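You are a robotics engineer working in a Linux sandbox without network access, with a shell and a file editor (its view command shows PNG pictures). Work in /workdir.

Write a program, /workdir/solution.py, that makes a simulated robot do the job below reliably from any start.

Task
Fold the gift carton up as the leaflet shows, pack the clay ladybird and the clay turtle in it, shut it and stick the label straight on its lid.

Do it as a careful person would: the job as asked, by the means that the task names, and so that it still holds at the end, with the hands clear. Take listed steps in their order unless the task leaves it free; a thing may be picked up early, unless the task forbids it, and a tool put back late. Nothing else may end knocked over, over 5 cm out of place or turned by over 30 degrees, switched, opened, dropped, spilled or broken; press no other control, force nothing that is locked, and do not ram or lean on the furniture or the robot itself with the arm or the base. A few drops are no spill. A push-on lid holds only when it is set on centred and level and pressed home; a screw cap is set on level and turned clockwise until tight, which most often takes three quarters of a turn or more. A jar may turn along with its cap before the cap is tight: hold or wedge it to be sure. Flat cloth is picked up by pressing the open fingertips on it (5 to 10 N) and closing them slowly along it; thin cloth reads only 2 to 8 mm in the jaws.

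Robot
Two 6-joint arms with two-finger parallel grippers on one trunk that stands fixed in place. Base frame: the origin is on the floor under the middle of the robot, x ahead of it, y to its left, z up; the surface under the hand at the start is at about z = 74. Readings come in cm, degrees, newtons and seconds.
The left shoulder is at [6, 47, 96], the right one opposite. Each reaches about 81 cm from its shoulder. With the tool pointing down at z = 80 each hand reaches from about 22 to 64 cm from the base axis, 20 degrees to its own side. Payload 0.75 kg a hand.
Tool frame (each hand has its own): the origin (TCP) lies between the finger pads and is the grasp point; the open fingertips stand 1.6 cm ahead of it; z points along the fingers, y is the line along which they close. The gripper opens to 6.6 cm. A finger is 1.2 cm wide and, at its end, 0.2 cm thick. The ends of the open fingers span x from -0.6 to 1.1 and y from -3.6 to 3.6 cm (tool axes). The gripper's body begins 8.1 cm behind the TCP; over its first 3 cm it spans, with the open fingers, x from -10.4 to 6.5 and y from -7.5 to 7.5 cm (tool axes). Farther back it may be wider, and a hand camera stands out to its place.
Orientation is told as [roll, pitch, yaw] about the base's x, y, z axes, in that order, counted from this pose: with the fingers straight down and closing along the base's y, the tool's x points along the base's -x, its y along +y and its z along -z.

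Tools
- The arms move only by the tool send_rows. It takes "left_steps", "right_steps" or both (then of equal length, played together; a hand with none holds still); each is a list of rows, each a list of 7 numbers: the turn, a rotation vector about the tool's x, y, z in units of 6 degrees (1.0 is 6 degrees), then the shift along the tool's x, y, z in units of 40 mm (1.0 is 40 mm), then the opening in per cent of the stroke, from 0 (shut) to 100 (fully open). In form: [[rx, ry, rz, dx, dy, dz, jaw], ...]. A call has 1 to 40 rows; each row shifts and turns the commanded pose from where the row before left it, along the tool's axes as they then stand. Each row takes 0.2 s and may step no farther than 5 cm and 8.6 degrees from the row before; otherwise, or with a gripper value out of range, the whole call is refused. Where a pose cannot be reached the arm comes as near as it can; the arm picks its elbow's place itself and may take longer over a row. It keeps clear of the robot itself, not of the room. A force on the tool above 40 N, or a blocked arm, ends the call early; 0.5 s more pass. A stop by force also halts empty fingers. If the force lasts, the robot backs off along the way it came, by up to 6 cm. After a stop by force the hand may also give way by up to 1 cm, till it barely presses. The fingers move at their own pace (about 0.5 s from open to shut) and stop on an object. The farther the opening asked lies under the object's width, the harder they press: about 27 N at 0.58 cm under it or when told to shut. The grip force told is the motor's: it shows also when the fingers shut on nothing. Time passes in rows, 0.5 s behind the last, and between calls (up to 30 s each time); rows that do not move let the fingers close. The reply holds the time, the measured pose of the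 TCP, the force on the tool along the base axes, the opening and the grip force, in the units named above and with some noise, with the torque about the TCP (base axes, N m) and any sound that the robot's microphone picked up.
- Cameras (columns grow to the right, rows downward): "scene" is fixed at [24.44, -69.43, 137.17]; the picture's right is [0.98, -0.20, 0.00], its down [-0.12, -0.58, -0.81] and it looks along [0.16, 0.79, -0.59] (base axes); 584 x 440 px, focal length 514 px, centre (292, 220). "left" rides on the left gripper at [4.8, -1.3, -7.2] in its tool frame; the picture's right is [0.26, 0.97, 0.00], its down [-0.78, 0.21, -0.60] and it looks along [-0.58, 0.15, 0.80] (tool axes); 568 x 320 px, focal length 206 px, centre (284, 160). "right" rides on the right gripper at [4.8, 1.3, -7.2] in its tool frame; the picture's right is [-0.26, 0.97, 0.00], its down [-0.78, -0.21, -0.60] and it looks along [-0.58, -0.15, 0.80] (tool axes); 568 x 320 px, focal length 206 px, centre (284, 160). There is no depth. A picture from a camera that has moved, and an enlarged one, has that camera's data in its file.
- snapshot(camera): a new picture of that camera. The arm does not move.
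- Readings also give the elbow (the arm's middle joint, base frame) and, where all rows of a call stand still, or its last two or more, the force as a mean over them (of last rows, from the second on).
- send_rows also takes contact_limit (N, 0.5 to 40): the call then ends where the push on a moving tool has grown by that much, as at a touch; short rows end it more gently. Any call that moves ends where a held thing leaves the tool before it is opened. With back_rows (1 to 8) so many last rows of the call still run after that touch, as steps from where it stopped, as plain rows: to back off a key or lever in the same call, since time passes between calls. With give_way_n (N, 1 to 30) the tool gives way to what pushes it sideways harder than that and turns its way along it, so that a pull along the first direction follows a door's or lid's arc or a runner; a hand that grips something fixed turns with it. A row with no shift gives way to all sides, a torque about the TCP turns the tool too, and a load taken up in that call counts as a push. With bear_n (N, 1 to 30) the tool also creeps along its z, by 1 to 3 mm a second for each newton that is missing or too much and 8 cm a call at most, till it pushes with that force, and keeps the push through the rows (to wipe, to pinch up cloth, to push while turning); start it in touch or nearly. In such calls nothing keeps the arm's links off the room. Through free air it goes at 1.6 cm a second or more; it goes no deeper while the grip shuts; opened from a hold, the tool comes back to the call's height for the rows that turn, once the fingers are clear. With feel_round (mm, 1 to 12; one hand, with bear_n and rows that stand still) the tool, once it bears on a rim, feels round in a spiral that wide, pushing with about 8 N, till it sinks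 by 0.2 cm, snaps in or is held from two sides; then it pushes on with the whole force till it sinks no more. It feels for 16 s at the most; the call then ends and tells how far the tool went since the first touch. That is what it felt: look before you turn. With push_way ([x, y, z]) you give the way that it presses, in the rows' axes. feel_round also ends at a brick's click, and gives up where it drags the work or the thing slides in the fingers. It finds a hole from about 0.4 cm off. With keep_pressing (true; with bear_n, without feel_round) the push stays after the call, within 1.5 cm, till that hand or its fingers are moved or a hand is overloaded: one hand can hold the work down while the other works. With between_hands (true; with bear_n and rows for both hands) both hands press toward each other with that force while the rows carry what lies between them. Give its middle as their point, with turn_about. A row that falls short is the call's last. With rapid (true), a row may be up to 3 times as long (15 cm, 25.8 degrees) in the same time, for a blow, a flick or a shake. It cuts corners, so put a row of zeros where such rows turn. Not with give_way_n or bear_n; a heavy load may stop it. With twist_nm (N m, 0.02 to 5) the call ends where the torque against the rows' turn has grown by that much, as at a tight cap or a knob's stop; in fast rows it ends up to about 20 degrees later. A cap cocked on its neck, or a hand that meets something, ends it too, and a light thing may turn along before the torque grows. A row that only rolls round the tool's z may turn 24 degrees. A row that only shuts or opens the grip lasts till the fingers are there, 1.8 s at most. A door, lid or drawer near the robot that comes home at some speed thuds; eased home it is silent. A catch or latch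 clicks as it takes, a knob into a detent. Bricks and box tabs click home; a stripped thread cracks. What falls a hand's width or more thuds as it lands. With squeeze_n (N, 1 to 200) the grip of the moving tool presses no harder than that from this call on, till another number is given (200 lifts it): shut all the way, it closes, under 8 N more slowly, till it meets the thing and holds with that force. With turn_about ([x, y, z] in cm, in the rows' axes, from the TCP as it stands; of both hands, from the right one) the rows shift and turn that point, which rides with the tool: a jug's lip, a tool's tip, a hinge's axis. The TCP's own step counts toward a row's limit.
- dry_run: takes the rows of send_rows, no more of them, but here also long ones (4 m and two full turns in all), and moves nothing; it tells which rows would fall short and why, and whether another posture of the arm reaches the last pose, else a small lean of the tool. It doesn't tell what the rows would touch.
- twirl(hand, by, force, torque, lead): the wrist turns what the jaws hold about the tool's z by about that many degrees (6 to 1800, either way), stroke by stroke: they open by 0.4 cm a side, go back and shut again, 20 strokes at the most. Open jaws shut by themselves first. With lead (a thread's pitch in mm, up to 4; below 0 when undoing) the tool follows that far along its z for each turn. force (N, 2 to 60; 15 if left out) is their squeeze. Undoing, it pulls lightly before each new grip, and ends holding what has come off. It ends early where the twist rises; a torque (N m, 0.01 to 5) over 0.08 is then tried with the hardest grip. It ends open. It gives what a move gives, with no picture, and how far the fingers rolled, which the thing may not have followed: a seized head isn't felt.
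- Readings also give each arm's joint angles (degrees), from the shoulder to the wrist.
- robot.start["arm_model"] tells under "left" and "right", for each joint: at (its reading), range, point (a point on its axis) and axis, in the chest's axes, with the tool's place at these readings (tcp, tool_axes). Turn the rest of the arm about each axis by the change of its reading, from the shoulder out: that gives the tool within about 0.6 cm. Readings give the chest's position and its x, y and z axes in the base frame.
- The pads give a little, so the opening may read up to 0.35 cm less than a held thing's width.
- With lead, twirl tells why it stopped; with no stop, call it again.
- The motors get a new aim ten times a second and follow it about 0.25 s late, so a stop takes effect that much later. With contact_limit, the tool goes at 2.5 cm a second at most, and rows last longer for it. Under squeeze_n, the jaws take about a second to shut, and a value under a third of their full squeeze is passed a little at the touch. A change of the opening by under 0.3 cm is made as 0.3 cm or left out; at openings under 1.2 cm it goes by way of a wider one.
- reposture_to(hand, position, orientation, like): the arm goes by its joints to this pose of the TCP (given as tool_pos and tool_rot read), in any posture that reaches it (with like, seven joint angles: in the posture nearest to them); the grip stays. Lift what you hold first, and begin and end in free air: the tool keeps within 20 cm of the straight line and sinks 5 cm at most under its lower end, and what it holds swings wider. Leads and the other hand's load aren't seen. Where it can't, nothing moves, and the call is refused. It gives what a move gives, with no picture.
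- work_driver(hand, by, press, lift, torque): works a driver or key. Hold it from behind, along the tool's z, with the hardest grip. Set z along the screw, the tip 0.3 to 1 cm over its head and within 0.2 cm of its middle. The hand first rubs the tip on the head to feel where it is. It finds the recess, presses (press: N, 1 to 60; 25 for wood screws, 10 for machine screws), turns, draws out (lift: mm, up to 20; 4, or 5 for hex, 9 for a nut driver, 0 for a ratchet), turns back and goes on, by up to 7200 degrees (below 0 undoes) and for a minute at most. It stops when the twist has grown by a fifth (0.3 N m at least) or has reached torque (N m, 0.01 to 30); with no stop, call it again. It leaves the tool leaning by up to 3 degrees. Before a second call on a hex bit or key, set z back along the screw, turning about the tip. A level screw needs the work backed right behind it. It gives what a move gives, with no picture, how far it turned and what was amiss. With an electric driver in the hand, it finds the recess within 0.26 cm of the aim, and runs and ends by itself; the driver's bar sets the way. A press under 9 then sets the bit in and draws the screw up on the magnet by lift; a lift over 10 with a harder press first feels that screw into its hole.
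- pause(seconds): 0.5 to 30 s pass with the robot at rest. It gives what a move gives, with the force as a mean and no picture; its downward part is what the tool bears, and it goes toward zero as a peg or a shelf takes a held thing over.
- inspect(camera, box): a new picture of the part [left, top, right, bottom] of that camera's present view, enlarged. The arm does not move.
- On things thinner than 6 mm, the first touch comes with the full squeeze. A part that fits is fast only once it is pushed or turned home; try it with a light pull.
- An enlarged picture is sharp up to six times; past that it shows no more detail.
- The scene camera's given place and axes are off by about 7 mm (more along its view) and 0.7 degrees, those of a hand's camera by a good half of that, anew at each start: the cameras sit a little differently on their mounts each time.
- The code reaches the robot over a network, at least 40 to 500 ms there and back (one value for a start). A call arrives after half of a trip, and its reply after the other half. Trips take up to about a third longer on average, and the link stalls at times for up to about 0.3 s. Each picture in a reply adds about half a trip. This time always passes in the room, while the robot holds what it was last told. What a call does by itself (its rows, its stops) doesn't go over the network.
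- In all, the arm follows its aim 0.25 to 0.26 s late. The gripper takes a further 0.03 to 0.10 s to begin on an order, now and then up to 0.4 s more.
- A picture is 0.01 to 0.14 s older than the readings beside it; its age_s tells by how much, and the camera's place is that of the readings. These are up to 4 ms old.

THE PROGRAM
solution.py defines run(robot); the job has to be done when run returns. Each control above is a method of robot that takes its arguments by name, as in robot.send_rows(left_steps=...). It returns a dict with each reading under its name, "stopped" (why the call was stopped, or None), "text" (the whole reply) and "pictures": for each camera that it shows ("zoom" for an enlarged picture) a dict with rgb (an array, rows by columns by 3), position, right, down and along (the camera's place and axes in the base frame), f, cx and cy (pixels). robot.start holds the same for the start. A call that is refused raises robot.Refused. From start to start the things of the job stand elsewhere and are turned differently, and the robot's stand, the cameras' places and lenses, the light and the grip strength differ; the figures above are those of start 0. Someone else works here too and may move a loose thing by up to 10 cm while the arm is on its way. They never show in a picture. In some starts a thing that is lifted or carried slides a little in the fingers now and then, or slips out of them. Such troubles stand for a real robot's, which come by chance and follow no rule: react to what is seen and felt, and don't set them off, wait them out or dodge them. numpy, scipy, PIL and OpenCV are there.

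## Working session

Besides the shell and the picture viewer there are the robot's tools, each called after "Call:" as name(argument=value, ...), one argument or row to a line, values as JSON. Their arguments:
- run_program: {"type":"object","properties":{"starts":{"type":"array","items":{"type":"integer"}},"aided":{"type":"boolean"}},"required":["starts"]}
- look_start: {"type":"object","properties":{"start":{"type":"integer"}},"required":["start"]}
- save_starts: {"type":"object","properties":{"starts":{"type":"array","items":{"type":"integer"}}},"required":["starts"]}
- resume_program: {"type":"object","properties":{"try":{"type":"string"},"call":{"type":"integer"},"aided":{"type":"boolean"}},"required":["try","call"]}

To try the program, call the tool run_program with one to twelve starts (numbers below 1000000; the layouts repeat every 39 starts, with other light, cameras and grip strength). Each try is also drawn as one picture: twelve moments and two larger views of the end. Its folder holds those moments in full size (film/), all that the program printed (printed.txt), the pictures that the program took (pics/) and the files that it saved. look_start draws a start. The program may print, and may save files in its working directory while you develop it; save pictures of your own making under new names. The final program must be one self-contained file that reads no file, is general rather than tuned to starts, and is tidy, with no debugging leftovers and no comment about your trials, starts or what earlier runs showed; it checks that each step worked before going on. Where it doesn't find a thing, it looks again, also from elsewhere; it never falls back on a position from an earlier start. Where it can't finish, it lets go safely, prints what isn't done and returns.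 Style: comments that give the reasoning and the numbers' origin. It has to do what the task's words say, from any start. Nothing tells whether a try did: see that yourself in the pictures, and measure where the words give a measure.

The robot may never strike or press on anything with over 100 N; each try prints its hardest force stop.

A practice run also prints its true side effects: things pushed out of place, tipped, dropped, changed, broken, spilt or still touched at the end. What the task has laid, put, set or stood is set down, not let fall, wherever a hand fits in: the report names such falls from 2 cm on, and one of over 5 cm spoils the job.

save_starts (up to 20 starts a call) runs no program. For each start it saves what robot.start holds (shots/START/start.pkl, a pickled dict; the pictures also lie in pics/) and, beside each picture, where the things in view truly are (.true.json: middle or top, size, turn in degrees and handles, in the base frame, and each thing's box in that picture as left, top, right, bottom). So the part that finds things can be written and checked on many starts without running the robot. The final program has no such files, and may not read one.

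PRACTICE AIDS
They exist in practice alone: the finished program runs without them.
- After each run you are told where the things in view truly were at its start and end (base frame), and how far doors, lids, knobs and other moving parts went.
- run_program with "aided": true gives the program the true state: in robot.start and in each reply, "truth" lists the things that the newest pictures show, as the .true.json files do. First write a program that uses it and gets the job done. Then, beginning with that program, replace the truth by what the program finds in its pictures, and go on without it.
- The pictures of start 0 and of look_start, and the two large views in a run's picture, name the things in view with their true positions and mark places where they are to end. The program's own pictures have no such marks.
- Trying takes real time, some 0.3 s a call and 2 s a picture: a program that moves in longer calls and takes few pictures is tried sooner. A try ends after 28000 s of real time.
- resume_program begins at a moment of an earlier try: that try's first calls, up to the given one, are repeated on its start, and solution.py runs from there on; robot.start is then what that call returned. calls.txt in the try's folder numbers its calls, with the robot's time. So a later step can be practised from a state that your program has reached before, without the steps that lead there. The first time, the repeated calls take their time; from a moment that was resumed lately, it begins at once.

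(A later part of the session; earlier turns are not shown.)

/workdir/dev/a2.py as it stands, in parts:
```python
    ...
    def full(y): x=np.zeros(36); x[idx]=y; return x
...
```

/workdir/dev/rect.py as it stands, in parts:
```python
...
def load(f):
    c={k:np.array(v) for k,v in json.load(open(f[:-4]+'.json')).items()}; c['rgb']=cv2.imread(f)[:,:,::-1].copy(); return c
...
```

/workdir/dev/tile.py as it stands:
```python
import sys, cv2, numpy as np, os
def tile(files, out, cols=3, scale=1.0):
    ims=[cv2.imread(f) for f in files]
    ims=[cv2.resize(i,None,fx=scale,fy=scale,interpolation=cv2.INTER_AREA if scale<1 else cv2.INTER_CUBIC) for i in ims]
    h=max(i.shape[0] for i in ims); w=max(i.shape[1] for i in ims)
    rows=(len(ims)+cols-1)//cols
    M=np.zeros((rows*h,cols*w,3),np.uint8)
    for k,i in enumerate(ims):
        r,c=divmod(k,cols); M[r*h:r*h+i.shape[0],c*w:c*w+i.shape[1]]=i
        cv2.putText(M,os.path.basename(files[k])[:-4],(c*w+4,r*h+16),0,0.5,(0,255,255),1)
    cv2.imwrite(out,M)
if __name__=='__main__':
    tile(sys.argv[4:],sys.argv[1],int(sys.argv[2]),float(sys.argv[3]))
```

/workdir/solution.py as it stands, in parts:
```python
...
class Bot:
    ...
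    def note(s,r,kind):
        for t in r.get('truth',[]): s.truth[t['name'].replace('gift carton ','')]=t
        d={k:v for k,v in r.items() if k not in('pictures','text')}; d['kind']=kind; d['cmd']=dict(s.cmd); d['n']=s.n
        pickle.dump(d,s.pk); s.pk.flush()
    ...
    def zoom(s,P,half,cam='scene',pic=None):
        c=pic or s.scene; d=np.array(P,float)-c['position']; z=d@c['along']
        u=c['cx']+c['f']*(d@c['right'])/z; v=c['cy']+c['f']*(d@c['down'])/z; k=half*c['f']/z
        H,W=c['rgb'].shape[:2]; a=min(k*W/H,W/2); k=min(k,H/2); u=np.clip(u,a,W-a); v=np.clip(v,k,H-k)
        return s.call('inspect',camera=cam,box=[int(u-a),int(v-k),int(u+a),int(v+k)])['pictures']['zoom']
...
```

View /workdir/dev/v.png

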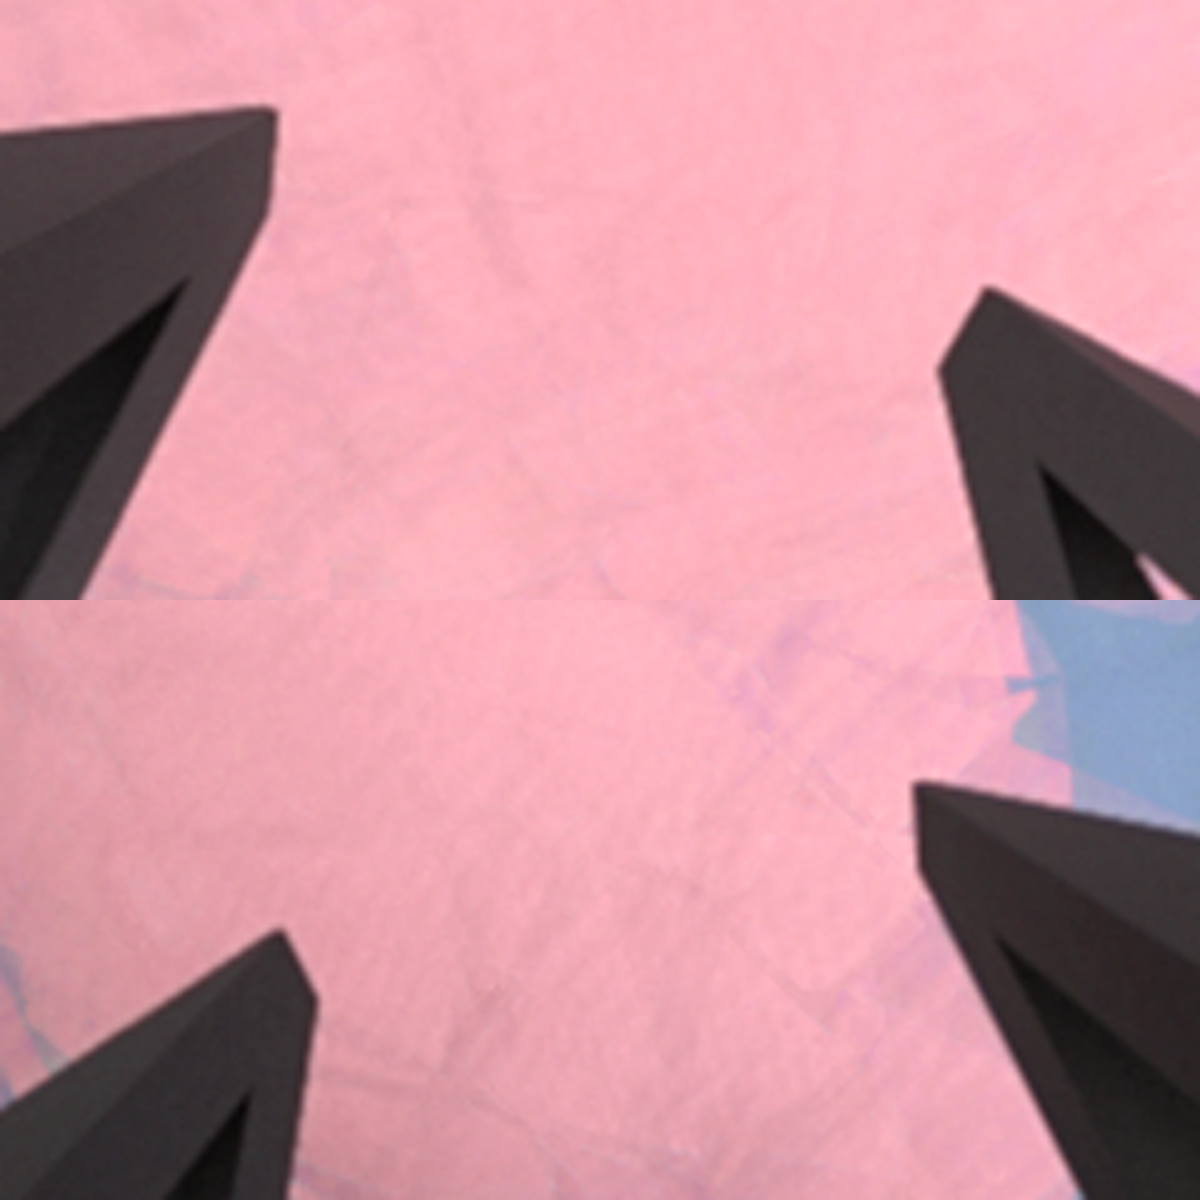

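```bash
cd /workdir
mkdir -p src; cd src; cat > core.py <<'E'
import cv2
import numpy as np
from scipy import ndimage
from scipy.optimize import least_squares
from scipy.spatial.transform import Rotation

# Lengths are in cm and angles in degrees throughout.
HANDS = ("left", "right")
SIDE = {"left": 1.0, "right": -1.0}
OTHER = {"left": "right", "right": "left"}


class Failed(Exception):
    """A step did not work and there is no safe way to go on with it."""


def vec(*numbers):
    return np.array(numbers, float)


def unit(v):
    return v / np.linalg.norm(v)


def cos(angle):
    return np.cos(np.radians(angle))


def sin(angle):
    return np.sin(np.radians(angle))


def atan2(y, x):
    return np.degrees(np.arctan2(y, x))


def acos(value):
    return np.degrees(np.arccos(np.clip(value, -1, 1)))


def rot_x(a):
    return np.array([[1, 0, 0], [0, cos(a), -sin(a)], [0, sin(a), cos(a)]])


def rot_y(a):
    return np.array([[cos(a), 0, sin(a)], [0, 1, 0], [-sin(a), 0, cos(a)]])


def rot_z(a):
    return np.array([[cos(a), -sin(a), 0], [sin(a), cos(a), 0], [0, 0, 1]])


def rot_vec(v):
    return Rotation.from_rotvec(v, degrees=True).as_matrix()


def turn_of(R):
    return Rotation.from_matrix(R).as_rotvec(degrees=True)


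UP = vec(0, 0, 1)

# ---------------------------------------------------------------------------------------------
# The arms
# ---------------------------------------------------------------------------------------------

FINGERS_DOWN = np.diag([-1.0, 1.0, -1.0])
# Link lengths as robot.start["arm_model"] gives them.
UPPER_ARM = vec(5.955, 0, 30.0)
FOREARM = 30.0
WRIST_TO_TCP = 19.97
# The middle of the fingers' 1 cm wide end in the tool frame. All poses below are poses of this point.
TIP = vec(0.3, 0, 1.6)
STROKE = 6.6
ROW_TIME = 0.2
# How far each joint stays behind its command through friction, measured on moves in free air.
DEAD_BAND = vec(0.15, 0.57, 0.33, 0.28, 0.19, 0.10)


def aim(heading, lean, roll=0.0):
    """Fingers leaning from straight down towards a heading; at roll 0 the jaws close level."""
    return rot_z(heading) @ rot_y(-lean) @ rot_z(roll) @ FINGERS_DOWN


class Pose:
    """Where the fingertips are, how the tool is turned and how far the jaws are open."""

    def __init__(self, p, R, gap=0.0):
        self.p, self.R, self.gap = np.array(p, float), R, gap

    def shifted(self, by):
        return Pose(self.p + by, self.R, self.gap)

    def opened(self, gap):
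        return Pose(self.p, self.R, gap)

    def towards(self, other, part):
        return Pose(self.p + part * (other.p - self.p), self.R @ rot_vec(part * turn_of(self.R.T @ other.R)),
                    self.gap + part * (other.gap - self.gap))


class Arm:
    """One arm: its kinematics, the errors of its readings, and the command that it was last given."""

    def __init__(self, name, start):
        self.name = name
        self.shoulder = vec(*start["chest position"]) + vec(*start["arm_model"][name]["point"][1])
        p, R = self.tcp_read(start)
        camera = Camera(start["pictures"][name])
        self.mount = R.T @ (camera.p - p), R.T @ camera.R
        # Joint zeros (6), shift and turn of the camera's mount (6), shift and turn of the shoulder (6).
        self.errors = np.zeros(18)
        self.command = p, R
        self.joints = self.inverse(p, R)
        self.gap = STROKE
        self.sense = np.zeros(6)
        self.bias = np.zeros(6)

    def tcp_read(self, reply):
        turn = Rotation.from_euler("xyz", reply[self.name + "_tool_rot"], degrees=True).as_matrix()
        return vec(*reply[self.name + "_tool_pos"]), turn @ FINGERS_DOWN

    def forward(self, q):
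        upper = rot_z(q[0]) @ rot_y(q[1])
        fore = upper @ rot_y(q[2])
        R = fore @ rot_z(q[3]) @ rot_y(q[4]) @ rot_z(q[5])
        return self.shoulder + upper @ UPPER_ARM + FOREARM * fore[:, 2] + WRIST_TO_TCP * R[:, 2], R

    def inverse(self, p, R):
        """The elbow-up posture in which the arms start."""
        wrist = p - WRIST_TO_TCP * R[:, 2] - self.shoulder
        far, upper, crank = np.linalg.norm(wrist), np.linalg.norm(UPPER_ARM), atan2(UPPER_ARM[0], UPPER_ARM[2])
        waist = atan2(wrist[1], wrist[0])
        shoulder = acos(wrist[2] / far) - acos((upper ** 2 + far ** 2 - FOREARM ** 2) / (2 * upper * far)) - crank
        elbow = acos((far ** 2 - upper ** 2 - FOREARM ** 2) / (2 * upper * FOREARM)) + crank
        M = (rot_z(waist) @ rot_y(shoulder + elbow)).T @ R
        return vec(waist, shoulder, elbow, atan2(M[1, 2], M[0, 2]), acos(M[2, 2]), atan2(M[2, 1], -M[2, 0]))

    def tcp_true(self, q, errors=None):
        e = self.errors if errors is None else errors
        p, R = self.forward(q + e[:6])
        tilt = rot_vec(e[15:])
        return self.shoulder + tilt @ (p - self.shoulder) + e[12:15], tilt @ R

    def pose_at(self, q, gap):
        p, R = self.tcp_true(q)
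        return Pose(p + R @ TIP, R, gap)

    def joints_for(self, pose):
        """The joint readings at which the fingertips truly have this pose."""
        tilt = rot_vec(self.errors[15:])
        p = self.shoulder + tilt.T @ (pose.p - pose.R @ TIP - self.errors[12:15] - self.shoulder)
        return self.inverse(p, tilt.T @ pose.R) - self.errors[:6]

    def joints_of_picture(self, camera):
        R = camera.R @ self.mount[1].T
        return self.inverse(camera.p - R @ self.mount[0], R)

    def camera_at(self, q, errors=None):
        e = self.errors if errors is None else errors
        p, R = self.tcp_true(q, e)
        return p + R @ (self.mount[0] + e[6:9]), R @ rot_vec(e[9:12]) @ self.mount[1]

    def heading_to(self, p):
        return atan2(p[1] - self.shoulder[1], p[0] - self.shoulder[0])

    def reaches(self, pose):
        """The joints' ranges, less a margin, and clear of the stretched elbow and the straight wrist."""
        q = self.joints_for(pose)
        return q[1] < 68 and 25 < q[2] < 172 and abs(q[3]) < 160 and 8 < q[4] < 123 and abs(q[5]) < 172

    @property
    def goal(self):
        return self.pose_at(self.joints, self.gap)

    def rows_for(self, way):
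        """Rows for a list of (joints, gap). Each joint is led by its dead band in the sense that it moves."""
        rows = []
        for q, gap in way:
            self.sense = np.clip(self.sense + (q - self.joints) / 0.08, -1, 1)
            p, R = self.forward(q + DEAD_BAND * self.sense + self.bias)
            last_p, last_R = self.command
            rows.append([*(turn_of(last_R.T @ R) / 6), *(last_R.T @ (p - last_p) / 4),
                         np.clip(100 * gap / STROKE, 0, 100)])
            self.command, self.joints, self.gap = (p, R), q, gap
        return [[float(number) for number in row] for row in rows]

    def start_afresh(self, reply):
        """After a stop the robot takes the measured pose as its command, and so must we."""
        self.command = self.tcp_read(reply)
        self.joints = self.inverse(*self.command) - self.bias
        self.sense = np.zeros(6)


class Hands:
    """Moves both arms in true coordinates and takes pictures whose camera places are corrected."""

    def __init__(self, robot):
        self.robot = robot
        self.reply = robot.start
        self.arms = {name: Arm(name, robot.start) for name in HANDS}
        self.scene_place = None

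    def call(self, control, **arguments):
        reply = getattr(self.robot, control)(**arguments)
        if "left_tool_pos" in reply:
            self.reply = reply
        return reply

    def goal(self, hand):
        return self.arms[hand].goal

    def pose(self, hand):
        arm = self.arms[hand]
        return arm.pose_at(arm.inverse(*arm.tcp_read(self.reply)), self.reply[hand + "_finger_gap"])

    def lag(self, hand):
        """How far the fingertips are held off their goal: the arm is soft, so this is our sense of touch."""
        return self.pose(hand).p - self.goal(hand).p

    def play(self, ways, hold=0, **options):
        """Plays lists of (joints, gap), row by row. False if the robot cut the move short."""
        ways = {hand: way + way[-1:] * hold for hand, way in ways.items()}
        for first in range(0, len(next(iter(ways.values()))), 40):
            rows = {hand + "_steps": self.arms[hand].rows_for(way[first:first + 40]) for hand, way in ways.items()}
            reply = self.call("send_rows", **rows, **options)
            if reply["stopped"] or "out of reach" in reply["text"]:
                for hand in ways:
                    self.arms[hand].start_afresh(reply)
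                return False
        return True

    def move(self, paths, speed=8.0, **options):
        """Straight lines through the poses {hand: pose or list}; the hands pass their n-th poses together."""
        paths = {hand: path if isinstance(path, list) else [path] for hand, path in paths.items()}
        here = {hand: self.goal(hand) for hand in paths}
        ways = {hand: [] for hand in paths}
        for index in range(max(len(path) for path in paths.values())):
            there = {hand: path[min(index, len(path) - 1)] for hand, path in paths.items()}
            count = max(max(np.linalg.norm(there[hand].p - here[hand].p) / (speed * ROW_TIME),
                            np.linalg.norm(turn_of(here[hand].R.T @ there[hand].R)) / 6.0,
                            abs(there[hand].gap - here[hand].gap) / (2 * speed * ROW_TIME), 1) for hand in paths)
            count = int(np.ceil(count - 0.05))
            for hand in paths:
                between = [here[hand].towards(there[hand], (k + 1) / count) for k in range(count)]
                ways[hand] += [(self.arms[hand].joints_for(pose), pose.gap) for pose in between]
            here = there
        return self.play(ways, **options)

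    def swing(self, poses, speed=16.0, **options):
        """Through free air by the joints, so that a wrist never turns the short way into its end stop."""
        ends = {hand: self.arms[hand].joints_for(pose) for hand, pose in poses.items()}
        count = 1.0
        for hand, end in ends.items():
            arm = self.arms[hand]
            marks = [arm.forward(arm.joints + part * (end - arm.joints)) for part in np.linspace(0, 1, 13)]
            for (p, R), (next_p, next_R) in zip(marks, marks[1:]):
                count = max(count, 12 * np.linalg.norm(next_p - p) / (speed * ROW_TIME),
                            12 * np.linalg.norm(turn_of(R.T @ next_R)) / 6.2)
        parts = np.linspace(0, 1, int(np.ceil(count)) + 1)[1:]
        return self.play({hand: [(arm.joints + part * (ends[hand] - arm.joints), arm.gap + part * (pose.gap - arm.gap))
                                 for part in parts]
                          for hand, pose in poses.items() for arm in [self.arms[hand]]}, **options)

    def settle(self, *hands, within=0.1):
        """In free air: takes what the joints still miss into the command, till the fingertips are on their goal."""
        for _ in range(3):
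            off = [hand for hand in hands if np.linalg.norm(self.lag(hand)) > within]
            if not off:
                return
            for hand in off:
                arm = self.arms[hand]
                miss = arm.joints - arm.inverse(*arm.tcp_read(self.reply))
                arm.bias = np.clip(arm.bias + 0.8 * miss, -2, 2)
                arm.sense = np.where(abs(miss) > 0.1, np.sign(miss), arm.sense)
            self.play({hand: [(self.arms[hand].joints, self.arms[hand].gap)] for hand in off})

    def look(self, name, box=None):
        if box is None:
            camera = Camera(self.call("snapshot", camera=name)["pictures"][name])
        else:
            camera = Camera(self.call("inspect", camera=name, box=[int(b) for b in box])["pictures"]["zoom"])
        if name in self.arms:
            camera.joints = self.arms[name].joints_of_picture(camera)
            camera.p, camera.R = self.arms[name].camera_at(camera.joints)
        elif self.scene_place is not None:
            camera.p, camera.R = self.scene_place
        return camera

E
cat > see.py <<'E'

# ---------------------------------------------------------------------------------------------
# Pictures
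# ---------------------------------------------------------------------------------------------

class Camera:
    """A picture with the place of the camera that took it."""

    def __init__(self, picture):
        self.rgb = np.asarray(picture["rgb"], np.float32)
        self.p = vec(*picture["position"])
        u, _, v = np.linalg.svd(np.stack([picture["right"], picture["down"], picture["along"]], 1))
        self.R = u @ v
        self.f = float(picture["f"])
        self.centre = vec(picture["cx"], picture["cy"]) - 0.5
        self.joints = None

    def project(self, points, place=None):
        p, R = place or (self.p, self.R)
        local = (points - p) @ R
        return self.centre + self.f * local[..., :2] / np.maximum(local[..., 2:], 1e-3)

    def rays(self, pixels):
        pixels = np.asarray(pixels, float)
        return np.concatenate([(pixels - self.centre) / self.f, np.ones(pixels.shape[:-1] + (1,))], -1) @ self.R.T

    def on_level(self, pixels, z):
        rays = self.rays(pixels)
        return self.p + rays * (z - self.p[2]) / rays[..., 2:]

    def colours(self, pixels):
        """Colours at a two-dimensional array of pixels; black outside the picture."""
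        pixels = np.clip(pixels, -10, 5000).astype(np.float32)
        return cv2.remap(self.rgb, pixels[..., 0], pixels[..., 1], cv2.INTER_LINEAR)


def is_pink(colours):
    r, g, b = np.moveaxis(colours, -1, 0)
    return (r > 1.17 * g) & (r < 2.1 * g) & (b > 0.88 * g) & (r > 1.05 * b) & (r > 40)


def is_blue(colours):
    r, g, b = np.moveaxis(colours, -1, 0)
    return (b > 1.15 * r) & (g > 1.03 * r) & (b > 35)


# ---------------------------------------------------------------------------------------------
# The flat blank, which is also the target that the arms are calibrated on
# ---------------------------------------------------------------------------------------------

BOARD = 74.6
CARD = 0.3
HALF_OUTLINE = [
    (-9.65, 0), (-9.96, 0.75), (-10.7, 1.08), (-10.7, 8.1), (-10.5, 8.15), (-10.4, 10.05), (-8.95, 12.48),
    (-5.6, 12.48), (-5.17, 12.05), (-5.0, 12.05), (-5.0, 14.35), (-4.58, 14.4), (-4.25, 20.62), (-1.05, 20.62),
    (-0.8, 20.95), (0.8, 20.95), (1.05, 20.62), (4.25, 20.62), (4.58, 14.4), (5.0, 14.35), (5.0, 12.05),
    (5.17, 12.05), (5.6, 12.48), (8.95, 12.48), (10.45, 10.05), (10.6, 8.2), (10.85, 8.1), (10.95, 7.3),
    (11.2, 8.2), (11.55, 9.0), (12.05, 9.7), (12.85, 10.55), (14.15, 11.6), (15.0, 12.22), (17.9, 12.22),
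    (19.65, 7.35), (20.3, 7.35), (20.4, 6.8), (23.5, 6.8), (24.2, 6.65), (24.93, 6.15), (25.43, 5.4), (25.6, 4.7)]
OUTLINE = np.array(HALF_OUTLINE + [(x, -y) for x, y in HALF_OUTLINE[:0:-1]])


class Frame:
    """The carton's place: origin on the board under the middle of its floor, x towards the lid, y to the left."""

    def __init__(self, x, y, yaw):
        self.x, self.y, self.yaw = x, y, yaw
        self.R = rot_z(yaw)

    def point(self, local):
        return np.asarray(local, float) @ self.R.T + vec(self.x, self.y, BOARD)

    def local(self, point):
        return (point - vec(self.x, self.y, BOARD)) @ self.R

    def pose(self, local, R, gap=0.0):
        return Pose(self.point(local), self.R @ R, gap)


def outline_marks():
    """Points every 3.5 mm along the straight parts of the blank's upper edge, with their outward normals."""
    points, normals = [], []
    for a, b in zip(OUTLINE, np.roll(OUTLINE, -1, 0)):
        length = np.linalg.norm(b - a)
        if length > 0.75:
            along = (b - a) / length
            for s in np.linspace(0.3, length - 0.3, int(length / 0.35)):
                points.append([*(a + s * along), CARD])
                normals.append([-along[1], along[0], 0])
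    return np.array(points), np.array(normals)


MARKS, MARK_NORMALS = outline_marks()


def find_blank(cameras):
    """Matches the blank's shape, pink with blue around it, on a plan view made from the pictures."""
    cell = 0.5
    xs, ys = np.arange(-5, 85, cell), np.arange(-60, 60, cell)
    grid = np.stack([*np.meshgrid(xs, ys), np.full((len(ys), len(xs)), BOARD + CARD)], -1)
    seen = [camera.colours(camera.project(grid)) for camera in cameras]
    plan = np.clip(sum(1.0 * is_pink(colours) - 1.0 * is_blue(colours) for colours in seen), -1, 1)
    best = 0.0, None
    for yaw in range(-20, 21, 2):
        shape = np.zeros((121, 121), np.uint8)
        cv2.fillPoly(shape, [np.round(OUTLINE @ rot_z(yaw)[:2, :2].T / cell + 60).astype(np.int32)], 1)
        template = 2.0 * shape - cv2.dilate(shape, np.ones((13, 13), np.uint8))
        scores = cv2.matchTemplate(plan.astype(np.float32), template.astype(np.float32), cv2.TM_CCORR)
        row, column = np.unravel_index(scores.argmax(), scores.shape)
        score = scores.max() / np.abs(template).sum()
        if score > best[0]:
            best = score, Frame(xs[column + 60], ys[row + 60], yaw)
    return best[1] if best[0] > 0.25 else None


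def blank_edges(camera, place, frame, reach):
    """Seeks the step from pink to blue within so many pixels of each mark: (which marks, where, normals)."""
    points, normals = frame.point(MARKS), MARK_NORMALS @ frame.R.T
    pixels = camera.project(points, place)
    across = (camera.project(points + 0.05 * np.cross(normals, UP), place) - pixels)[:, ::-1] * vec(1, -1)
    across /= np.linalg.norm(across, axis=1, keepdims=True) + 1e-9
    across *= np.sign((across * (camera.project(points + 0.05 * normals, place) - pixels)).sum(1))[:, None]
    steps = np.arange(-reach - 5, reach + 5.1, 0.5)
    colours = camera.colours(pixels[:, None] + steps[None, :, None] * across[:, None])
    fall = -ndimage.gaussian_filter1d(colours[..., 0] - 0.5 * colours[..., 2], 1.5, axis=1, order=1)
    pink, blue = is_pink(colours), is_blue(colours)
    fits = np.roll(pink, 5, 1) & np.roll(pink, 8, 1) & ~np.roll(pink, -8, 1)
    fits &= np.roll(blue, -6, 1) | np.roll(blue, -10, 1)
    fits[:, :10] = fits[:, -10:] = False
    scores = np.where(fits, fall, 0) * np.exp(-0.5 * (steps / reach) ** 2)
    found = np.flatnonzero(scores.max(1) > 1.5)
    peak = scores.argmax(1)[found]
    before, at, after = (fall[found, peak + k] for k in (-1, 0, 1))
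    offset = steps[peak] + 0.5 * np.clip(0.5 * (before - after) / (before - 2 * at + after - 1e-9), -1, 1)
    return found, pixels[found] + offset[:, None] * across[found], across[found]


def edge_misses(camera, place, frame, edges):
    found, pixels, across = edges
    return ((camera.project(frame.point(MARKS[found]), place) - pixels) * across).sum(1)


def locate_camera(camera, frame):
    """The camera's place as the blank's outline shows it, and the edges; None where the outline does not fit."""
    starts = [(camera.p, camera.R)]
    seeming = find_blank([camera])
    if seeming is not None:
        starts.append((frame.point(seeming.local(camera.p)), frame.R @ seeming.R.T @ camera.R))
    best = 60, None
    for p, R in starts:
        def place(x):
            return p + x[:3], rot_vec(x[3:]) @ R

        x = np.zeros(6)
        for reach in (30, 20, 12, 6, 3, 3):
            edges = blank_edges(camera, place(x), frame, reach)
            stiffness = vec(1, 1, 1, 0.4, 0.4, 0.4) * reach / 10
            x = least_squares(lambda x: np.r_[edge_misses(camera, place(x), frame, edges), x * stiffness], x,
                              loss="cauchy", f_scale=reach / 6, max_nfev=20).x
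        close = abs(edge_misses(camera, place(x), frame, edges)) < 0.8
        if close.sum() > best[0] and close.mean() > 0.7:
            best = close.sum(), (place(x), edges)
    return best[1]


# The corners of the open fingertips that stand highest in a hand camera's picture, in the tool frame.
FINGER_CORNERS = np.array([[0.78, -3.38, 1.6], [0.78, 3.38, 1.6]])


def finger_corners(cameras, arm):
    """The fingers are what stays dark in all of a hand's pictures; returns the pixels of their corners."""
    bright = np.percentile([camera.rgb[..., 0] for camera in cameras], 85, axis=0).astype(np.float32)
    corners = []
    for guess, inward in zip(cameras[0].project(FINGER_CORNERS, arm.mount), (1, -1)):
        left, top = np.round(guess).astype(int) - 40
        patch = cv2.resize(bright[top:top + 80, left:left + 80], None, fx=4, fy=4, interpolation=cv2.INTER_CUBIC)
        dark = patch < 0.5 * (np.percentile(patch, 2) + np.percentile(patch, 70))
        labels, count = ndimage.label(dark)
        rows, columns = np.nonzero(labels == 1 + np.argmax(ndimage.sum(dark, labels, range(1, count + 1))))
        k = np.argmin(rows - 0.4 * inward * columns)
        corners.append(vec(left, top) + (vec(columns[k], rows[k]) - 1.5) / 4)
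    return np.array(corners)


# The spread to be expected of Arm.errors, from the robot's description.
ERROR_SPREAD = np.repeat([1.5, 2.5, 0.4, 0.4, 0.2, 0.4], 3)


def fit_arms(hands, frame, views, corners=None):
    """Fits both arms' errors and the blank's place to all (hand, camera, edges) at once; returns the place."""
    def misses(x):
        errors = dict(zip(HANDS, x[3:].reshape(2, 18)))
        # Neighbouring marks share their errors, so each counts for much less than its 0.3 pixel of noise.
        parts = [edge_misses(camera, hands.arms[hand].camera_at(camera.joints, errors[hand]), Frame(*x[:3]), edges)
                 for hand, camera, edges in views]
        parts = [0.5 * np.sign(part) * np.sqrt(np.log1p(part ** 2) + 0.05 * part ** 2) for part in parts]
        for hand, e in errors.items():
            parts.append(e / ERROR_SPREAD)
            if corners:
                p, R = hands.arms[hand].mount
                camera = next(view[1] for view in views if view[0] == hand)
                miss = camera.project(FINGER_CORNERS, (p + e[6:9], rot_vec(e[9:12]) @ R)) - corners[hand]
                parts.append(2.0 * miss.ravel())
        return np.concatenate(parts)

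    x = least_squares(misses, np.r_[frame.x, frame.y, frame.yaw, *(hands.arms[hand].errors for hand in HANDS)],
                      max_nfev=25).x
    for hand, errors in zip(HANDS, x[3:].reshape(2, 18)):
        hands.arms[hand].errors = errors
    return Frame(*x[:3])


def rest_pose(hand):
    """High up beside the robot, clear of the other hand's work and of the scene camera's view."""
    return Pose(vec(30, 32 * SIDE[hand], 100), aim(-30 * SIDE[hand], 10), STROKE)


# Views of the blank for the left hand (mirrored for the right): fingertips' place, heading against the arm's
# own, lean and roll. They differ in every joint, so that each joint's zero shows.
SURVEY = [((0, 6, 13), 0, 15, 0), ((8, 13, 12), 0, 35, -80), ((7, 3, 11), -25, 30, -130),
          ((2, 17, 10), -50, 30, -20), ((1, 4, 11), 35, 35, 60), ((6, 14, 14), 0, 0, -60)]


def calibrate(hands):
    """Finds the blank, and from pictures of it how far the arms and cameras are from what they read."""
    frame = find_blank([Camera(picture) for picture in hands.robot.start["pictures"].values()])
    if frame is None:
        hands.swing({hand: Pose(vec(30, 14 * SIDE[hand], 102), aim(0, -15), STROKE) for hand in HANDS})
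        frame = find_blank([hands.look(name) for name in ("left", "right", "scene")])
    if frame is None:
        raise Failed("the flat carton was not found")
    views, pictures = [], {hand: [] for hand in HANDS}
    for index in range(len(SURVEY)):
        poses = {}
        for hand in HANDS:
            # The right hand takes the views in the opposite order: one hand is out while the other is in.
            (x, y, z), heading, lean, roll = SURVEY[index if hand == "left" else -1 - index]
            p = frame.point((x, y * SIDE[hand], z))
            poses[hand] = Pose(p, aim(hands.arms[hand].heading_to(p) + heading * SIDE[hand], lean, roll * SIDE[hand]),
                               STROKE)
            while not hands.arms[hand].reaches(poses[hand]) and abs(poses[hand].p[1]) < 40:
                poses[hand] = poses[hand].shifted(vec(0, SIDE[hand], 0))
        hands.swing(poses, hold=2)
        for hand in HANDS:
            camera = hands.look(hand)
            pictures[hand].append(camera)
            located = locate_camera(camera, frame)
            if located:
                views.append((hand, camera, located[1]))
        if index in (0, 2) and views:
            frame = fit_arms(hands, frame, views)
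    if any(sum(view[0] == hand for view in views) < 3 for hand in HANDS):
        raise Failed("the hands' cameras did not see the flat carton well enough")
    frame = fit_arms(hands, frame, views, {hand: finger_corners(pictures[hand], hands.arms[hand]) for hand in HANDS})
    DBG.calibrated(hands, frame, views, pictures)
    return frame

E
cat > dbg.py <<'E'

import pickle, os, time, copy
class Dbg:
    def __init__(s): s.n=0; s.truth={}; s.f=None; s.extra={}
    def open(s):
        if s.f is None: s.f=open('log.txt','w'); s.pk=open('log.pkl','wb')
    def log(s,*a):
        s.open(); print(s.n,*[np.round(x,2).tolist() if isinstance(x,(np.ndarray,float,np.floating)) else x for x in a],file=s.f,flush=True)
    def note(s,hands,kind,r):
        s.open(); s.hands=hands
        s.now={t['name'].replace('gift carton ',''):t for t in r.get('truth',[])}; s.truth.update(s.now)
        d={k:v for k,v in r.items() if k not in('pictures','text')}; d.update(kind=kind,n=s.n,arms={h:dict(a.__dict__) for h,a in hands.arms.items()},scene_place=hands.scene_place,extra=s.extra)
        pickle.dump(d,s.pk); s.pk.flush()
        if kind not in('snapshot','inspect','start'):
            e=[l for l in r['text'].split('\n') if not l.startswith(('left_','right_','clock','chest','left joints','right joints','stops so far'))]
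            if e: s.log('!!',e)
        for c in r.get('pictures',{}).values():
            if kind!='start':
                os.makedirs('my',exist_ok=True); cv2.imwrite('my/%03d.png'%s.n,c['rgb'][:,:,::-1]); pickle.dump({k:v for k,v in c.items() if k!='rgb'},open('my/%03d.pkl'%s.n,'wb'))
    def calibrated(s,hands,frame,views,pictures):
        s.extra['frame']=(frame.x,frame.y,frame.yaw); s.frame=frame
        s.log('frame',vec(frame.x,frame.y,frame.yaw),s.truth.get('gift carton',{}).get('centre'))
        for h in HANDS:
            a=hands.arms[h]; e=a.errors
            s.log(h,e,[(len(ed[0]),round(float(np.median(abs(edge_misses(c,a.camera_at(c.joints),frame,ed)))),2)) for hh,c,ed in views if hh==h],(pictures[h][0].project(FINGER_CORNERS,(a.mount[0]+e[6:9],rot_vec(e[9:12])@a.mount[1]))-finger_corners(pictures[h],a)).ravel())
    def state(s,tag,*hs):
        H=s.hands
        for h in hs or HANDS: s.log(tag,h[0],'t',H.reply['clock'],'p',s.frame.local(H.pose(h).p),'lag',H.lag(h),'F',H.reply[h+'_ft_force'],'gap',H.reply[h+'_finger_gap'])
        s.angles()
    def angles(s):
        ab=lambda k:''.join(w[0] for w in k.split()) if ' ' in k else k
        if s.now: s.log('    ',' '.join('%s=%.0f'%(ab(k),t['now']) for k,t in sorted(s.now.items()) if 'now' in t and abs(t['now'])>.5),[s.now['gift carton'].get(k) for k in('centre','yaw','tilt')] if 'gift carton' in s.now else '')
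    def zoom(s,local,half):
        c=s.scene; P=s.frame.point(local); u,v=c.project(P,s.hands.scene_place); k=half*c.f/np.linalg.norm(P-c.p)
        H,W=440,584; a=min(k*W/H,W/2); k=min(k,H/2); u=np.clip(u,a,W-a); v=np.clip(v,k,H-k)
        return s.hands.look('scene',[u-a,v-k,u+a,v+k])
DBG=Dbg()
_call=Hands.call
def _logged(self,control,**kw):
    r=_call(self,control,**kw); DBG.n+=1; DBG.note(self,control,r); return r
Hands.call=_logged
def readlog(d):
    f=open(d+'/log.pkl','rb'); L=[]
    while True:
        try: L.append(pickle.load(f))
        except EOFError: return L
def begin(robot):
    h=Hands(robot); DBG.scene=Camera(robot.start['pictures']['scene']); DBG.extra['scene']={k:(v if k!='rgb' else v[:1,:1]) for k,v in robot.start['pictures']['scene'].items()}; DBG.note(h,'start',robot.start); return h
def resume(robot,run,n):
    d=[d for d in readlog('/workdir/runs/'+run) if d['n']==n][0]
    h=Hands.__new__(Hands); h.robot=robot; h.reply=robot.start; h.scene_place=d['scene_place']; h.arms={}
    for k,v in d['arms'].items(): h.arms[k]=Arm.__new__(Arm); h.arms[k].__dict__.update(v)
    DBG.n=n; DBG.extra=d['extra']; DBG.scene=Camera(d['extra']['scene']); DBG.frame=Frame(*d['extra']['frame']); DBG.note(h,'start',robot.start)
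    return h,DBG.frame
def mark(hands,tag):
    hands.call('pause',seconds=.5); DBG.log('MARK',tag)
E
cat > build.sh <<'E'
#!/bin/bash
cd /workdir/src; cat core.py see.py $(cat parts.txt 2>/dev/null) dbg.py "$@" > ../solution.py; python3 -m py_compile ../solution.py
E
chmod +x build.sh
cat > env.py <<'E'
import sys,os
for f in ['core.py','see.py']+(open('/workdir/src/parts.txt').read().split() if os.path.exists('/workdir/src/parts.txt') else [])+['dbg.py']: exec(compile(open('/workdir/src/'+f).read(),f,'exec'))
np.set_printoptions(precision=2,suppress=True,linewidth=200)
E
cat > x1.py <<'E'
def run(robot):
    H=begin(robot); F=calibrate(H)
    H.swing({h:rest_pose(h) for h in HANDS})
    c=H.look('scene'); l=locate_camera(c,F)
    if l: H.scene_place=l[0]; DBG.log('scene',l[0][0]-c.p,turn_of(l[0][1]@c.R.T),len(l[1][0]))
    mark(H,'cal')
E
./build.sh x1.py; python3 - <<'E'
import sys; sys.path.insert(0,'/workdir/src')
from env import *
import json
for s in range(39):
    r=pickle.load(open(f'/workdir/shots/{s}/start.pkl','rb'))
    f=find_blank([Camera(p) for p in r['pictures'].values()])
    T=[t for c in('scene','left','right') for t in json.load(open(f'/workdir/shots/{s}/pics/000_{c}.true.json'))['things'] if t['name']=='gift carton'][0]
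    print(s,None if f is None else vec(f.x-T['centre'][0],f.y-T['centre'][1],f.yaw),end='; ')
E
```

```text
0 [1.4 0.3 0. ]; 1 [-1.8  0.3  0. ]; 2 [-0.2 -2.5  2. ]; 3 [0.5 0.4 0. ]; 4 [0.9 0.1 0. ]; 5 [1. 0. 0.]; 6 [0.7 0.5 0. ]; 7 [1.  0.5 2. ]; 8 [-0.2  0.2  0. ]; 9 [ 0.5 -0.9  0. ]; 10 [0.6 0.3 0. ]; 11 [-0.4  0.1  0. ]; 12 [ 0.1 -0.7  0. ]; 13 [1.7 0.8 0. ]; 14 [-0.5 -1.   6. ]; 15 [0.7 0.2 0. ]; 16 [ 0.8 -0.8  0. ]; 17 [ 0.5 -2.   0. ]; 18 [1.1 0.4 2. ]; 19 [-1.5 -2.3  0. ]; 20 [-1.  1.  0.]; 21 [0.3 0.9 0. ]; 22 [ 0.5 -0.5  0. ]; 23 [-0.2  0.8  0. ]; 24 [-0.5  0.7 -2. ]; 25 [ 1.1 -0.9  0. ]; 26 [-0.6  0.4  0. ]; 27 [-0.5 -2.   0. ]; 28 [-0.4  1.1  0. ]; 29 [0.  0.5 0. ]; 30 [-0.5  1.  -2. ]; 31 [0.5 0.5 0. ]; 32 [-0.8 -0.1 -2. ]; 33 [-0.1 -0.5  4. ]; 34 [-0.8 -1.6  0. ]; 35 [-0.1  0.1  0. ]; 36 [0.5 0.  4. ]; 37 [ 0.  -0.5  0. ]; 38 [-1.5  0.5  0. ]; 
```

Call:
run_program(
  starts=[3],
  aided=true,
)

```text
start 3: the program ran to its end; ended at 64 s after 24 calls; force stops 0; side effects: none; picture: runs/008_start3/film.png
truly, at the start (base frame, cm): gift carton middle [33.5, 0.1, 74.7], turned -90.0 degrees; clay ladybird middle [50.1, 21.9, 75.5], turned -81.0 degrees; gift carton inside top [33.9, 0.1, 74.9], turned -90.0 degrees; clay turtle middle [49.0, 34.8, 75.5], turned -90.0 degrees; label middle [43.9, -32.0, 82.1], turned -90.0 degrees; gift carton right outer wall middle [33.4, -11.2, 74.7], turned to 0.0 degrees (shut 90.0, open 0.0); gift carton right wall top middle [33.4, -14.5, 74.7], turned to -0.0 degrees (shut 90.0, open 0.0); gift carton right inner wall middle [33.4, -17.7, 74.7], turned to -0.0 degrees (shut 90.0, open 0.0); gift carton right front ear middle [25.7, -10.0, 74.7], turned to -0.0 degrees (shut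 90.0, open 0.0); gift carton right back ear middle [41.1, -10.1, 74.7], turned to 0.0 degrees (shut 90.0, open 0.0); gift carton front wall middle [25.7, 0.1, 74.7], turned to 0.0 degrees (shut 90.0, open 0.0); gift carton back wall middle [41.4, 0.0, 74.7], turned to -0.0 degrees (shut 90.0, open 0.0); blue craft board middle [41.0, 0.0, 74.3], turned -90.0 degrees; gift carton left inner wall middle [33.6, 17.8, 74.7], turned to -0.0 degrees (shut 90.0, open 0.0); gift carton right lid wing middle [49.0, -9.3, 74.7], turned to 0.0 degrees (shut 90.0, open 0.0); gift carton left wall top middle [33.5, 14.6, 74.7], turned to -0.0 degrees (shut 90.0, open 0.0)
truly, at the end (base frame, cm): gift carton middle [33.5, 0.1, 74.7], turned -90.0 degrees; clay ladybird middle [50.1, 21.9, 75.5], turned -81.0 degrees; gift carton inside top [33.9, 0.1, 74.9], turned -90.0 degrees; label middle [43.9, -32.0, 82.1], turned -90.0 degrees; label feeder middle [48.5, -32.0, 78.3], turned -90.0 degrees; gift carton left inner wall middle [33.6, 17.8, 74.7], turned to -0.0 degrees (shut 90.0, open 0.0); gift carton right inner wall middle [33.4, -17.7, 74.7], turned to -0.0 degrees (shut 90.0, open 0.0); gift carton left wall top middle [33.5, 14.6, 74.7], turned to -0.0 degrees (shut 90.0, open 0.0); gift carton right wall top middle [33.4, -14.5, 74.7], turned to -0.0 degrees (shut 90.0, open 0.0); gift carton left outer wall middle [33.5, 11.4, 74.7], turned to 0.0 degrees (shut 90.0, open 0.0); gift carton right outer wall middle [33.4, -11.2, 74.7], turned to 0.0 degrees (shut 90.0, open 0.0); gift carton left front ear middle [25.8, 10.2, 74.7], turned to -0.0 degrees (shut 90.0, open 0.0); gift carton right front ear middle [25.7, -10.0, 74.7], turned to -0.0 degrees (shut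 90.0, open 0.0); gift carton right back ear middle [41.1, -10.1, 74.7], turned to 0.0 degrees (shut 90.0, open 0.0); gift carton left back ear middle [41.2, 10.2, 74.7], turned to 0.0 degrees (shut 90.0, open 0.0); gift carton right lid wing middle [49.0, -9.3, 74.7], turned to 0.0 degrees (shut 90.0, open 0.0)
truly, parts that move: gift carton right outer wall turns from 90 (shut) to 0 (open) degrees: 0 at the start, 0 to 0 on the way, 0 at the end; gift carton right wall top turns from 90 (shut) to 0 (open) degrees: -0 at the start, -0 to -0 on the way, -0 at the end; gift carton right inner wall turns from 90 (shut) to 0 (open) degrees: -0 at the start, -0 to -0 on the way, -0 at the end; gift carton right front ear turns from 90 (shut) to 0 (open) degrees: -0 at the start, -0 to -0 on the way, -0 at the end; gift carton right back ear turns from 90 (shut) to 0 (open) degrees: 0 at the start, 0 to 0 on the way, 0 at the end; gift carton front wall turns from 90 (shut) to 0 (open) degrees: 0 at the start, 0 to 0 on the way, 0 at the end; gift carton back wall turns from 90 (shut) to 0 (open) degrees: -0 at the start, -0 to -0 on the way, -0 at the end; gift carton left inner wall turns from 90 (shut) to 0 (open) degrees: -0 at the start, -0 to -0 on the way, -0 at the end
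```

```bash
cd /workdir; R=$(ls -d runs/* | tail -1); cat $R/log.txt; tail -3 $R/calls.txt; python3 dev/tile.py dev/v.png 4 0.5 $R/my/*.png
```

```text
21 frame [33.52, 0.01, -0.48] [33.5, 0.1, 74.7]
21 left [-1.28, 0.51, -0.63, 3.66, 0.23, 1.3, -0.52, 0.2, 0.16, 0.39, -0.18, -0.27, -0.01, -0.21, -0.26, -0.12, -0.21, -0.09] [(190, 0.24), (177, 0.16), (131, 0.16), (176, 0.17), (136, 0.24), (204, 0.25)] [-0.01, 0.05, 0.79, -0.13]
21 right [0.24, -0.04, 0.41, -1.63, 0.31, -5.29, 0.18, -0.27, -0.41, 0.11, -0.02, -0.03, 0.01, 0.21, -0.1, -0.13, -0.31, 0.02] [(284, 0.24), (106, 0.21), (290, 0.26), (213, 0.23), (280, 0.22), (197, 0.22)] [-0.58, -0.24, -0.21, -0.17]
23 scene [-0.1, 0.49, -0.78] [-0.0, 0.31, -0.2] 279
24 MARK cal
22 62.0 s send_rows
23 62.2 s snapshot
24 63.8 s pause
```

View /workdir/dev/v.png

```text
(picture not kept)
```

```bash
cd /workdir
cd src; cat > x2.py <<'E'
def run(robot):
    H,F=resume(robot,'008_start3',24)
    Rl=aim(-90,50,90); Rr=aim(60,30,0)
    H.swing({'left':F.pose((-2.5,22.5,3),Rl),'right':F.pose((0,0,3),Rr)}); DBG.state('over')
    H.move({'left':F.pose((-2.5,22.5,1),Rl),'right':F.pose((0,0,1.3),Rr)},speed=3); DBG.state('near'); H.settle('left','right'); DBG.state('settled')
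    for z in (.5,.25,0,-.25):
        H.move({'left':F.pose((-2.5,22.5,z),Rl),'right':F.pose((0,0,z+.3),Rr)},speed=2); DBG.state('z%.2f'%z)
    H.move({'right':F.pose((0,0,-.9),Rr)},speed=2); DBG.state('press','right')
    H.look('left'); H.look('right')
    for y in (21.5,21,20.5,20,19.5,19,18.5):
        H.move({'left':F.pose((-2.5,y,-.1),Rl)},speed=2); DBG.state('y%.1f'%y,'left')
    H.look('left',[200,60,370,156]); H.look('right'); DBG.zoom((0,18,0),6)
    for z in (.3,.8,1.5,2.5):
        H.move({'left':F.pose((-2.5,18.5,z),Rl)},speed=2); DBG.state('z%.1f'%z,'left')
    H.look('left'); H.look('right'); DBG.zoom((0,18,0),6); DBG.state('end')
E
./build.sh x2.py; cat > ../dev/last.sh <<'E'
#!/bin/bash
# last.sh cols scale : log and montage of the newest run
cd /workdir; R=$(ls -d runs/* | tail -1); echo $R $(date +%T); cut -c1-260 $R/log.txt | tail -${3:-70}; tail -5 $R/printed.txt; ls $R/my/*.png >/dev/null 2>&1 && python3 dev/tile.py dev/v.png ${1:-3} ${2:-0.8} $R/my/*.png
E
chmod +x ../dev/last.sh
```

```text
(no output)
```

Call:
resume_program(
  try="runs/008_start3",
  call=24,
  aided=true,
)

```text
start 3: the program ran to its end; ended at 94 s after 28 calls; force stops 0; side effects: gift is still touched; gift left inner is still touched; picture: runs/009_start3/film.png
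truly, at the start (base frame, cm): gift carton middle [33.5, 0.1, 74.7], turned -90.0 degrees; clay ladybird middle [50.1, 21.9, 75.5], turned -81.0 degrees; gift carton inside top [33.9, 0.1, 74.9], turned -90.0 degrees; clay turtle middle [49.0, 34.8, 75.5], turned -90.0 degrees; label middle [43.9, -32.0, 82.1], turned -90.0 degrees; gift carton right outer wall middle [33.4, -11.2, 74.7], turned to 0.0 degrees (shut 90.0, open 0.0); gift carton right wall top middle [33.4, -14.5, 74.7], turned to -0.0 degrees (shut 90.0, open 0.0); gift carton right inner wall middle [33.4, -17.7, 74.7], turned to -0.0 degrees (shut 90.0, open 0.0); gift carton right front ear middle [25.7, -10.0, 74.7], turned to -0.0 degrees (shut 90.0, open 0.0); gift carton right back ear middle [41.1, -10.1, 74.7], turned to 0.0 degrees (shut 90.0, open 0.0); gift carton front wall middle [25.7, 0.1, 74.7], turned to 0.0 degrees (shut 90.0, open 0.0); gift carton back wall middle [41.4, 0.0, 74.7], turned to -0.0 degrees (shut 90.0, open 0.0); blue craft board middle [41.0, 0.0, 74.3], turned -90.0 degrees; gift carton left inner wall middle [33.6, 17.8, 74.7], turned to -0.0 degrees (shut 90.0, open 0.0); gift carton right lid wing middle [49.0, -9.3, 74.7], turned to 0.0 degrees (shut 90.0, open 0.0); gift carton left wall top middle [33.5, 14.6, 74.7], turned to -0.0 degrees (shut 90.0, open 0.0)
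truly, at the end (base frame, cm): gift carton middle [34.2, -0.2, 74.7], turned -90.0 degrees; clay ladybird middle [50.1, 21.9, 75.5], turned -81.0 degrees; gift carton inside top [34.6, -0.2, 74.9], turned -90.0 degrees; clay turtle middle [49.0, 34.8, 75.5], turned -90.0 degrees; label middle [43.9, -32.0, 82.1], turned -90.0 degrees; gift carton left inner wall middle [34.3, 17.4, 75.9], turned to 11.1 degrees (shut 90.0, open 0.0); blue craft board middle [41.0, 0.0, 74.3], turned -90.0 degrees; gift carton left wall top middle [34.2, 14.4, 74.8], turned to 9.9 degrees (shut 90.0, open 0.0); gift carton front wall middle [26.4, -0.2, 74.8], turned to 0.1 degrees (shut 90.0, open 0.0); gift carton back wall middle [42.1, -0.2, 74.7], turned to 0.0 degrees (shut 90.0, open 0.0); gift carton left outer wall middle [34.2, 11.1, 74.7], turned to -0.0 degrees (shut 90.0, open 0.0); gift carton right outer wall middle [34.2, -11.5, 74.8], turned to 0.0 degrees (shut 90.0, open 0.0); gift carton left front ear middle [26.5, 10.0, 74.8], turned to 0.0 degrees (shut 90.0, open 0.0); gift carton left back ear middle [41.9, 9.9, 74.8], turned to 0.1 degrees (shut 90.0, open 0.0); gift carton right front ear middle [26.5, -10.3, 74.8], turned to 0.0 degrees (shut 90.0, open 0.0); gift carton right back ear middle [41.9, -10.3, 74.8], turned to 0.1 degrees (shut 90.0, open 0.0)
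truly, parts that move: gift carton right outer wall turns from 90 (shut) to 0 (open) degrees: 0 at the start, 0 to 0.1 on the way, 0 at the end; gift carton right wall top turns from 90 (shut) to 0 (open) degrees: -0 at the start, -0 to -0 on the way, -0 at the end; gift carton right inner wall turns from 90 (shut) to 0 (open) degrees: -0 at the start, -0 to -0 on the way, -0 at the end; gift carton right front ear turns from 90 (shut) to 0 (open) degrees: -0 at the start, -0 to -0 on the way, 0 at the end; gift carton right back ear turns from 90 (shut) to 0 (open) degrees: 0 at the start, 0 to 0.1 on the way, 0.1 at the end; gift carton front wall turns from 90 (shut) to 0 (open) degrees: 0 at the start, 0 to 0.1 on the way, 0.1 at the end; gift carton back wall turns from 90 (shut) to 0 (open) degrees: -0 at the start, -0 to -0 on the way, 0 at the end; gift carton left inner wall turns from 90 (shut) to 0 (open) degrees: -0 at the start, -0 to 11.1 on the way, 11.1 at the end
```

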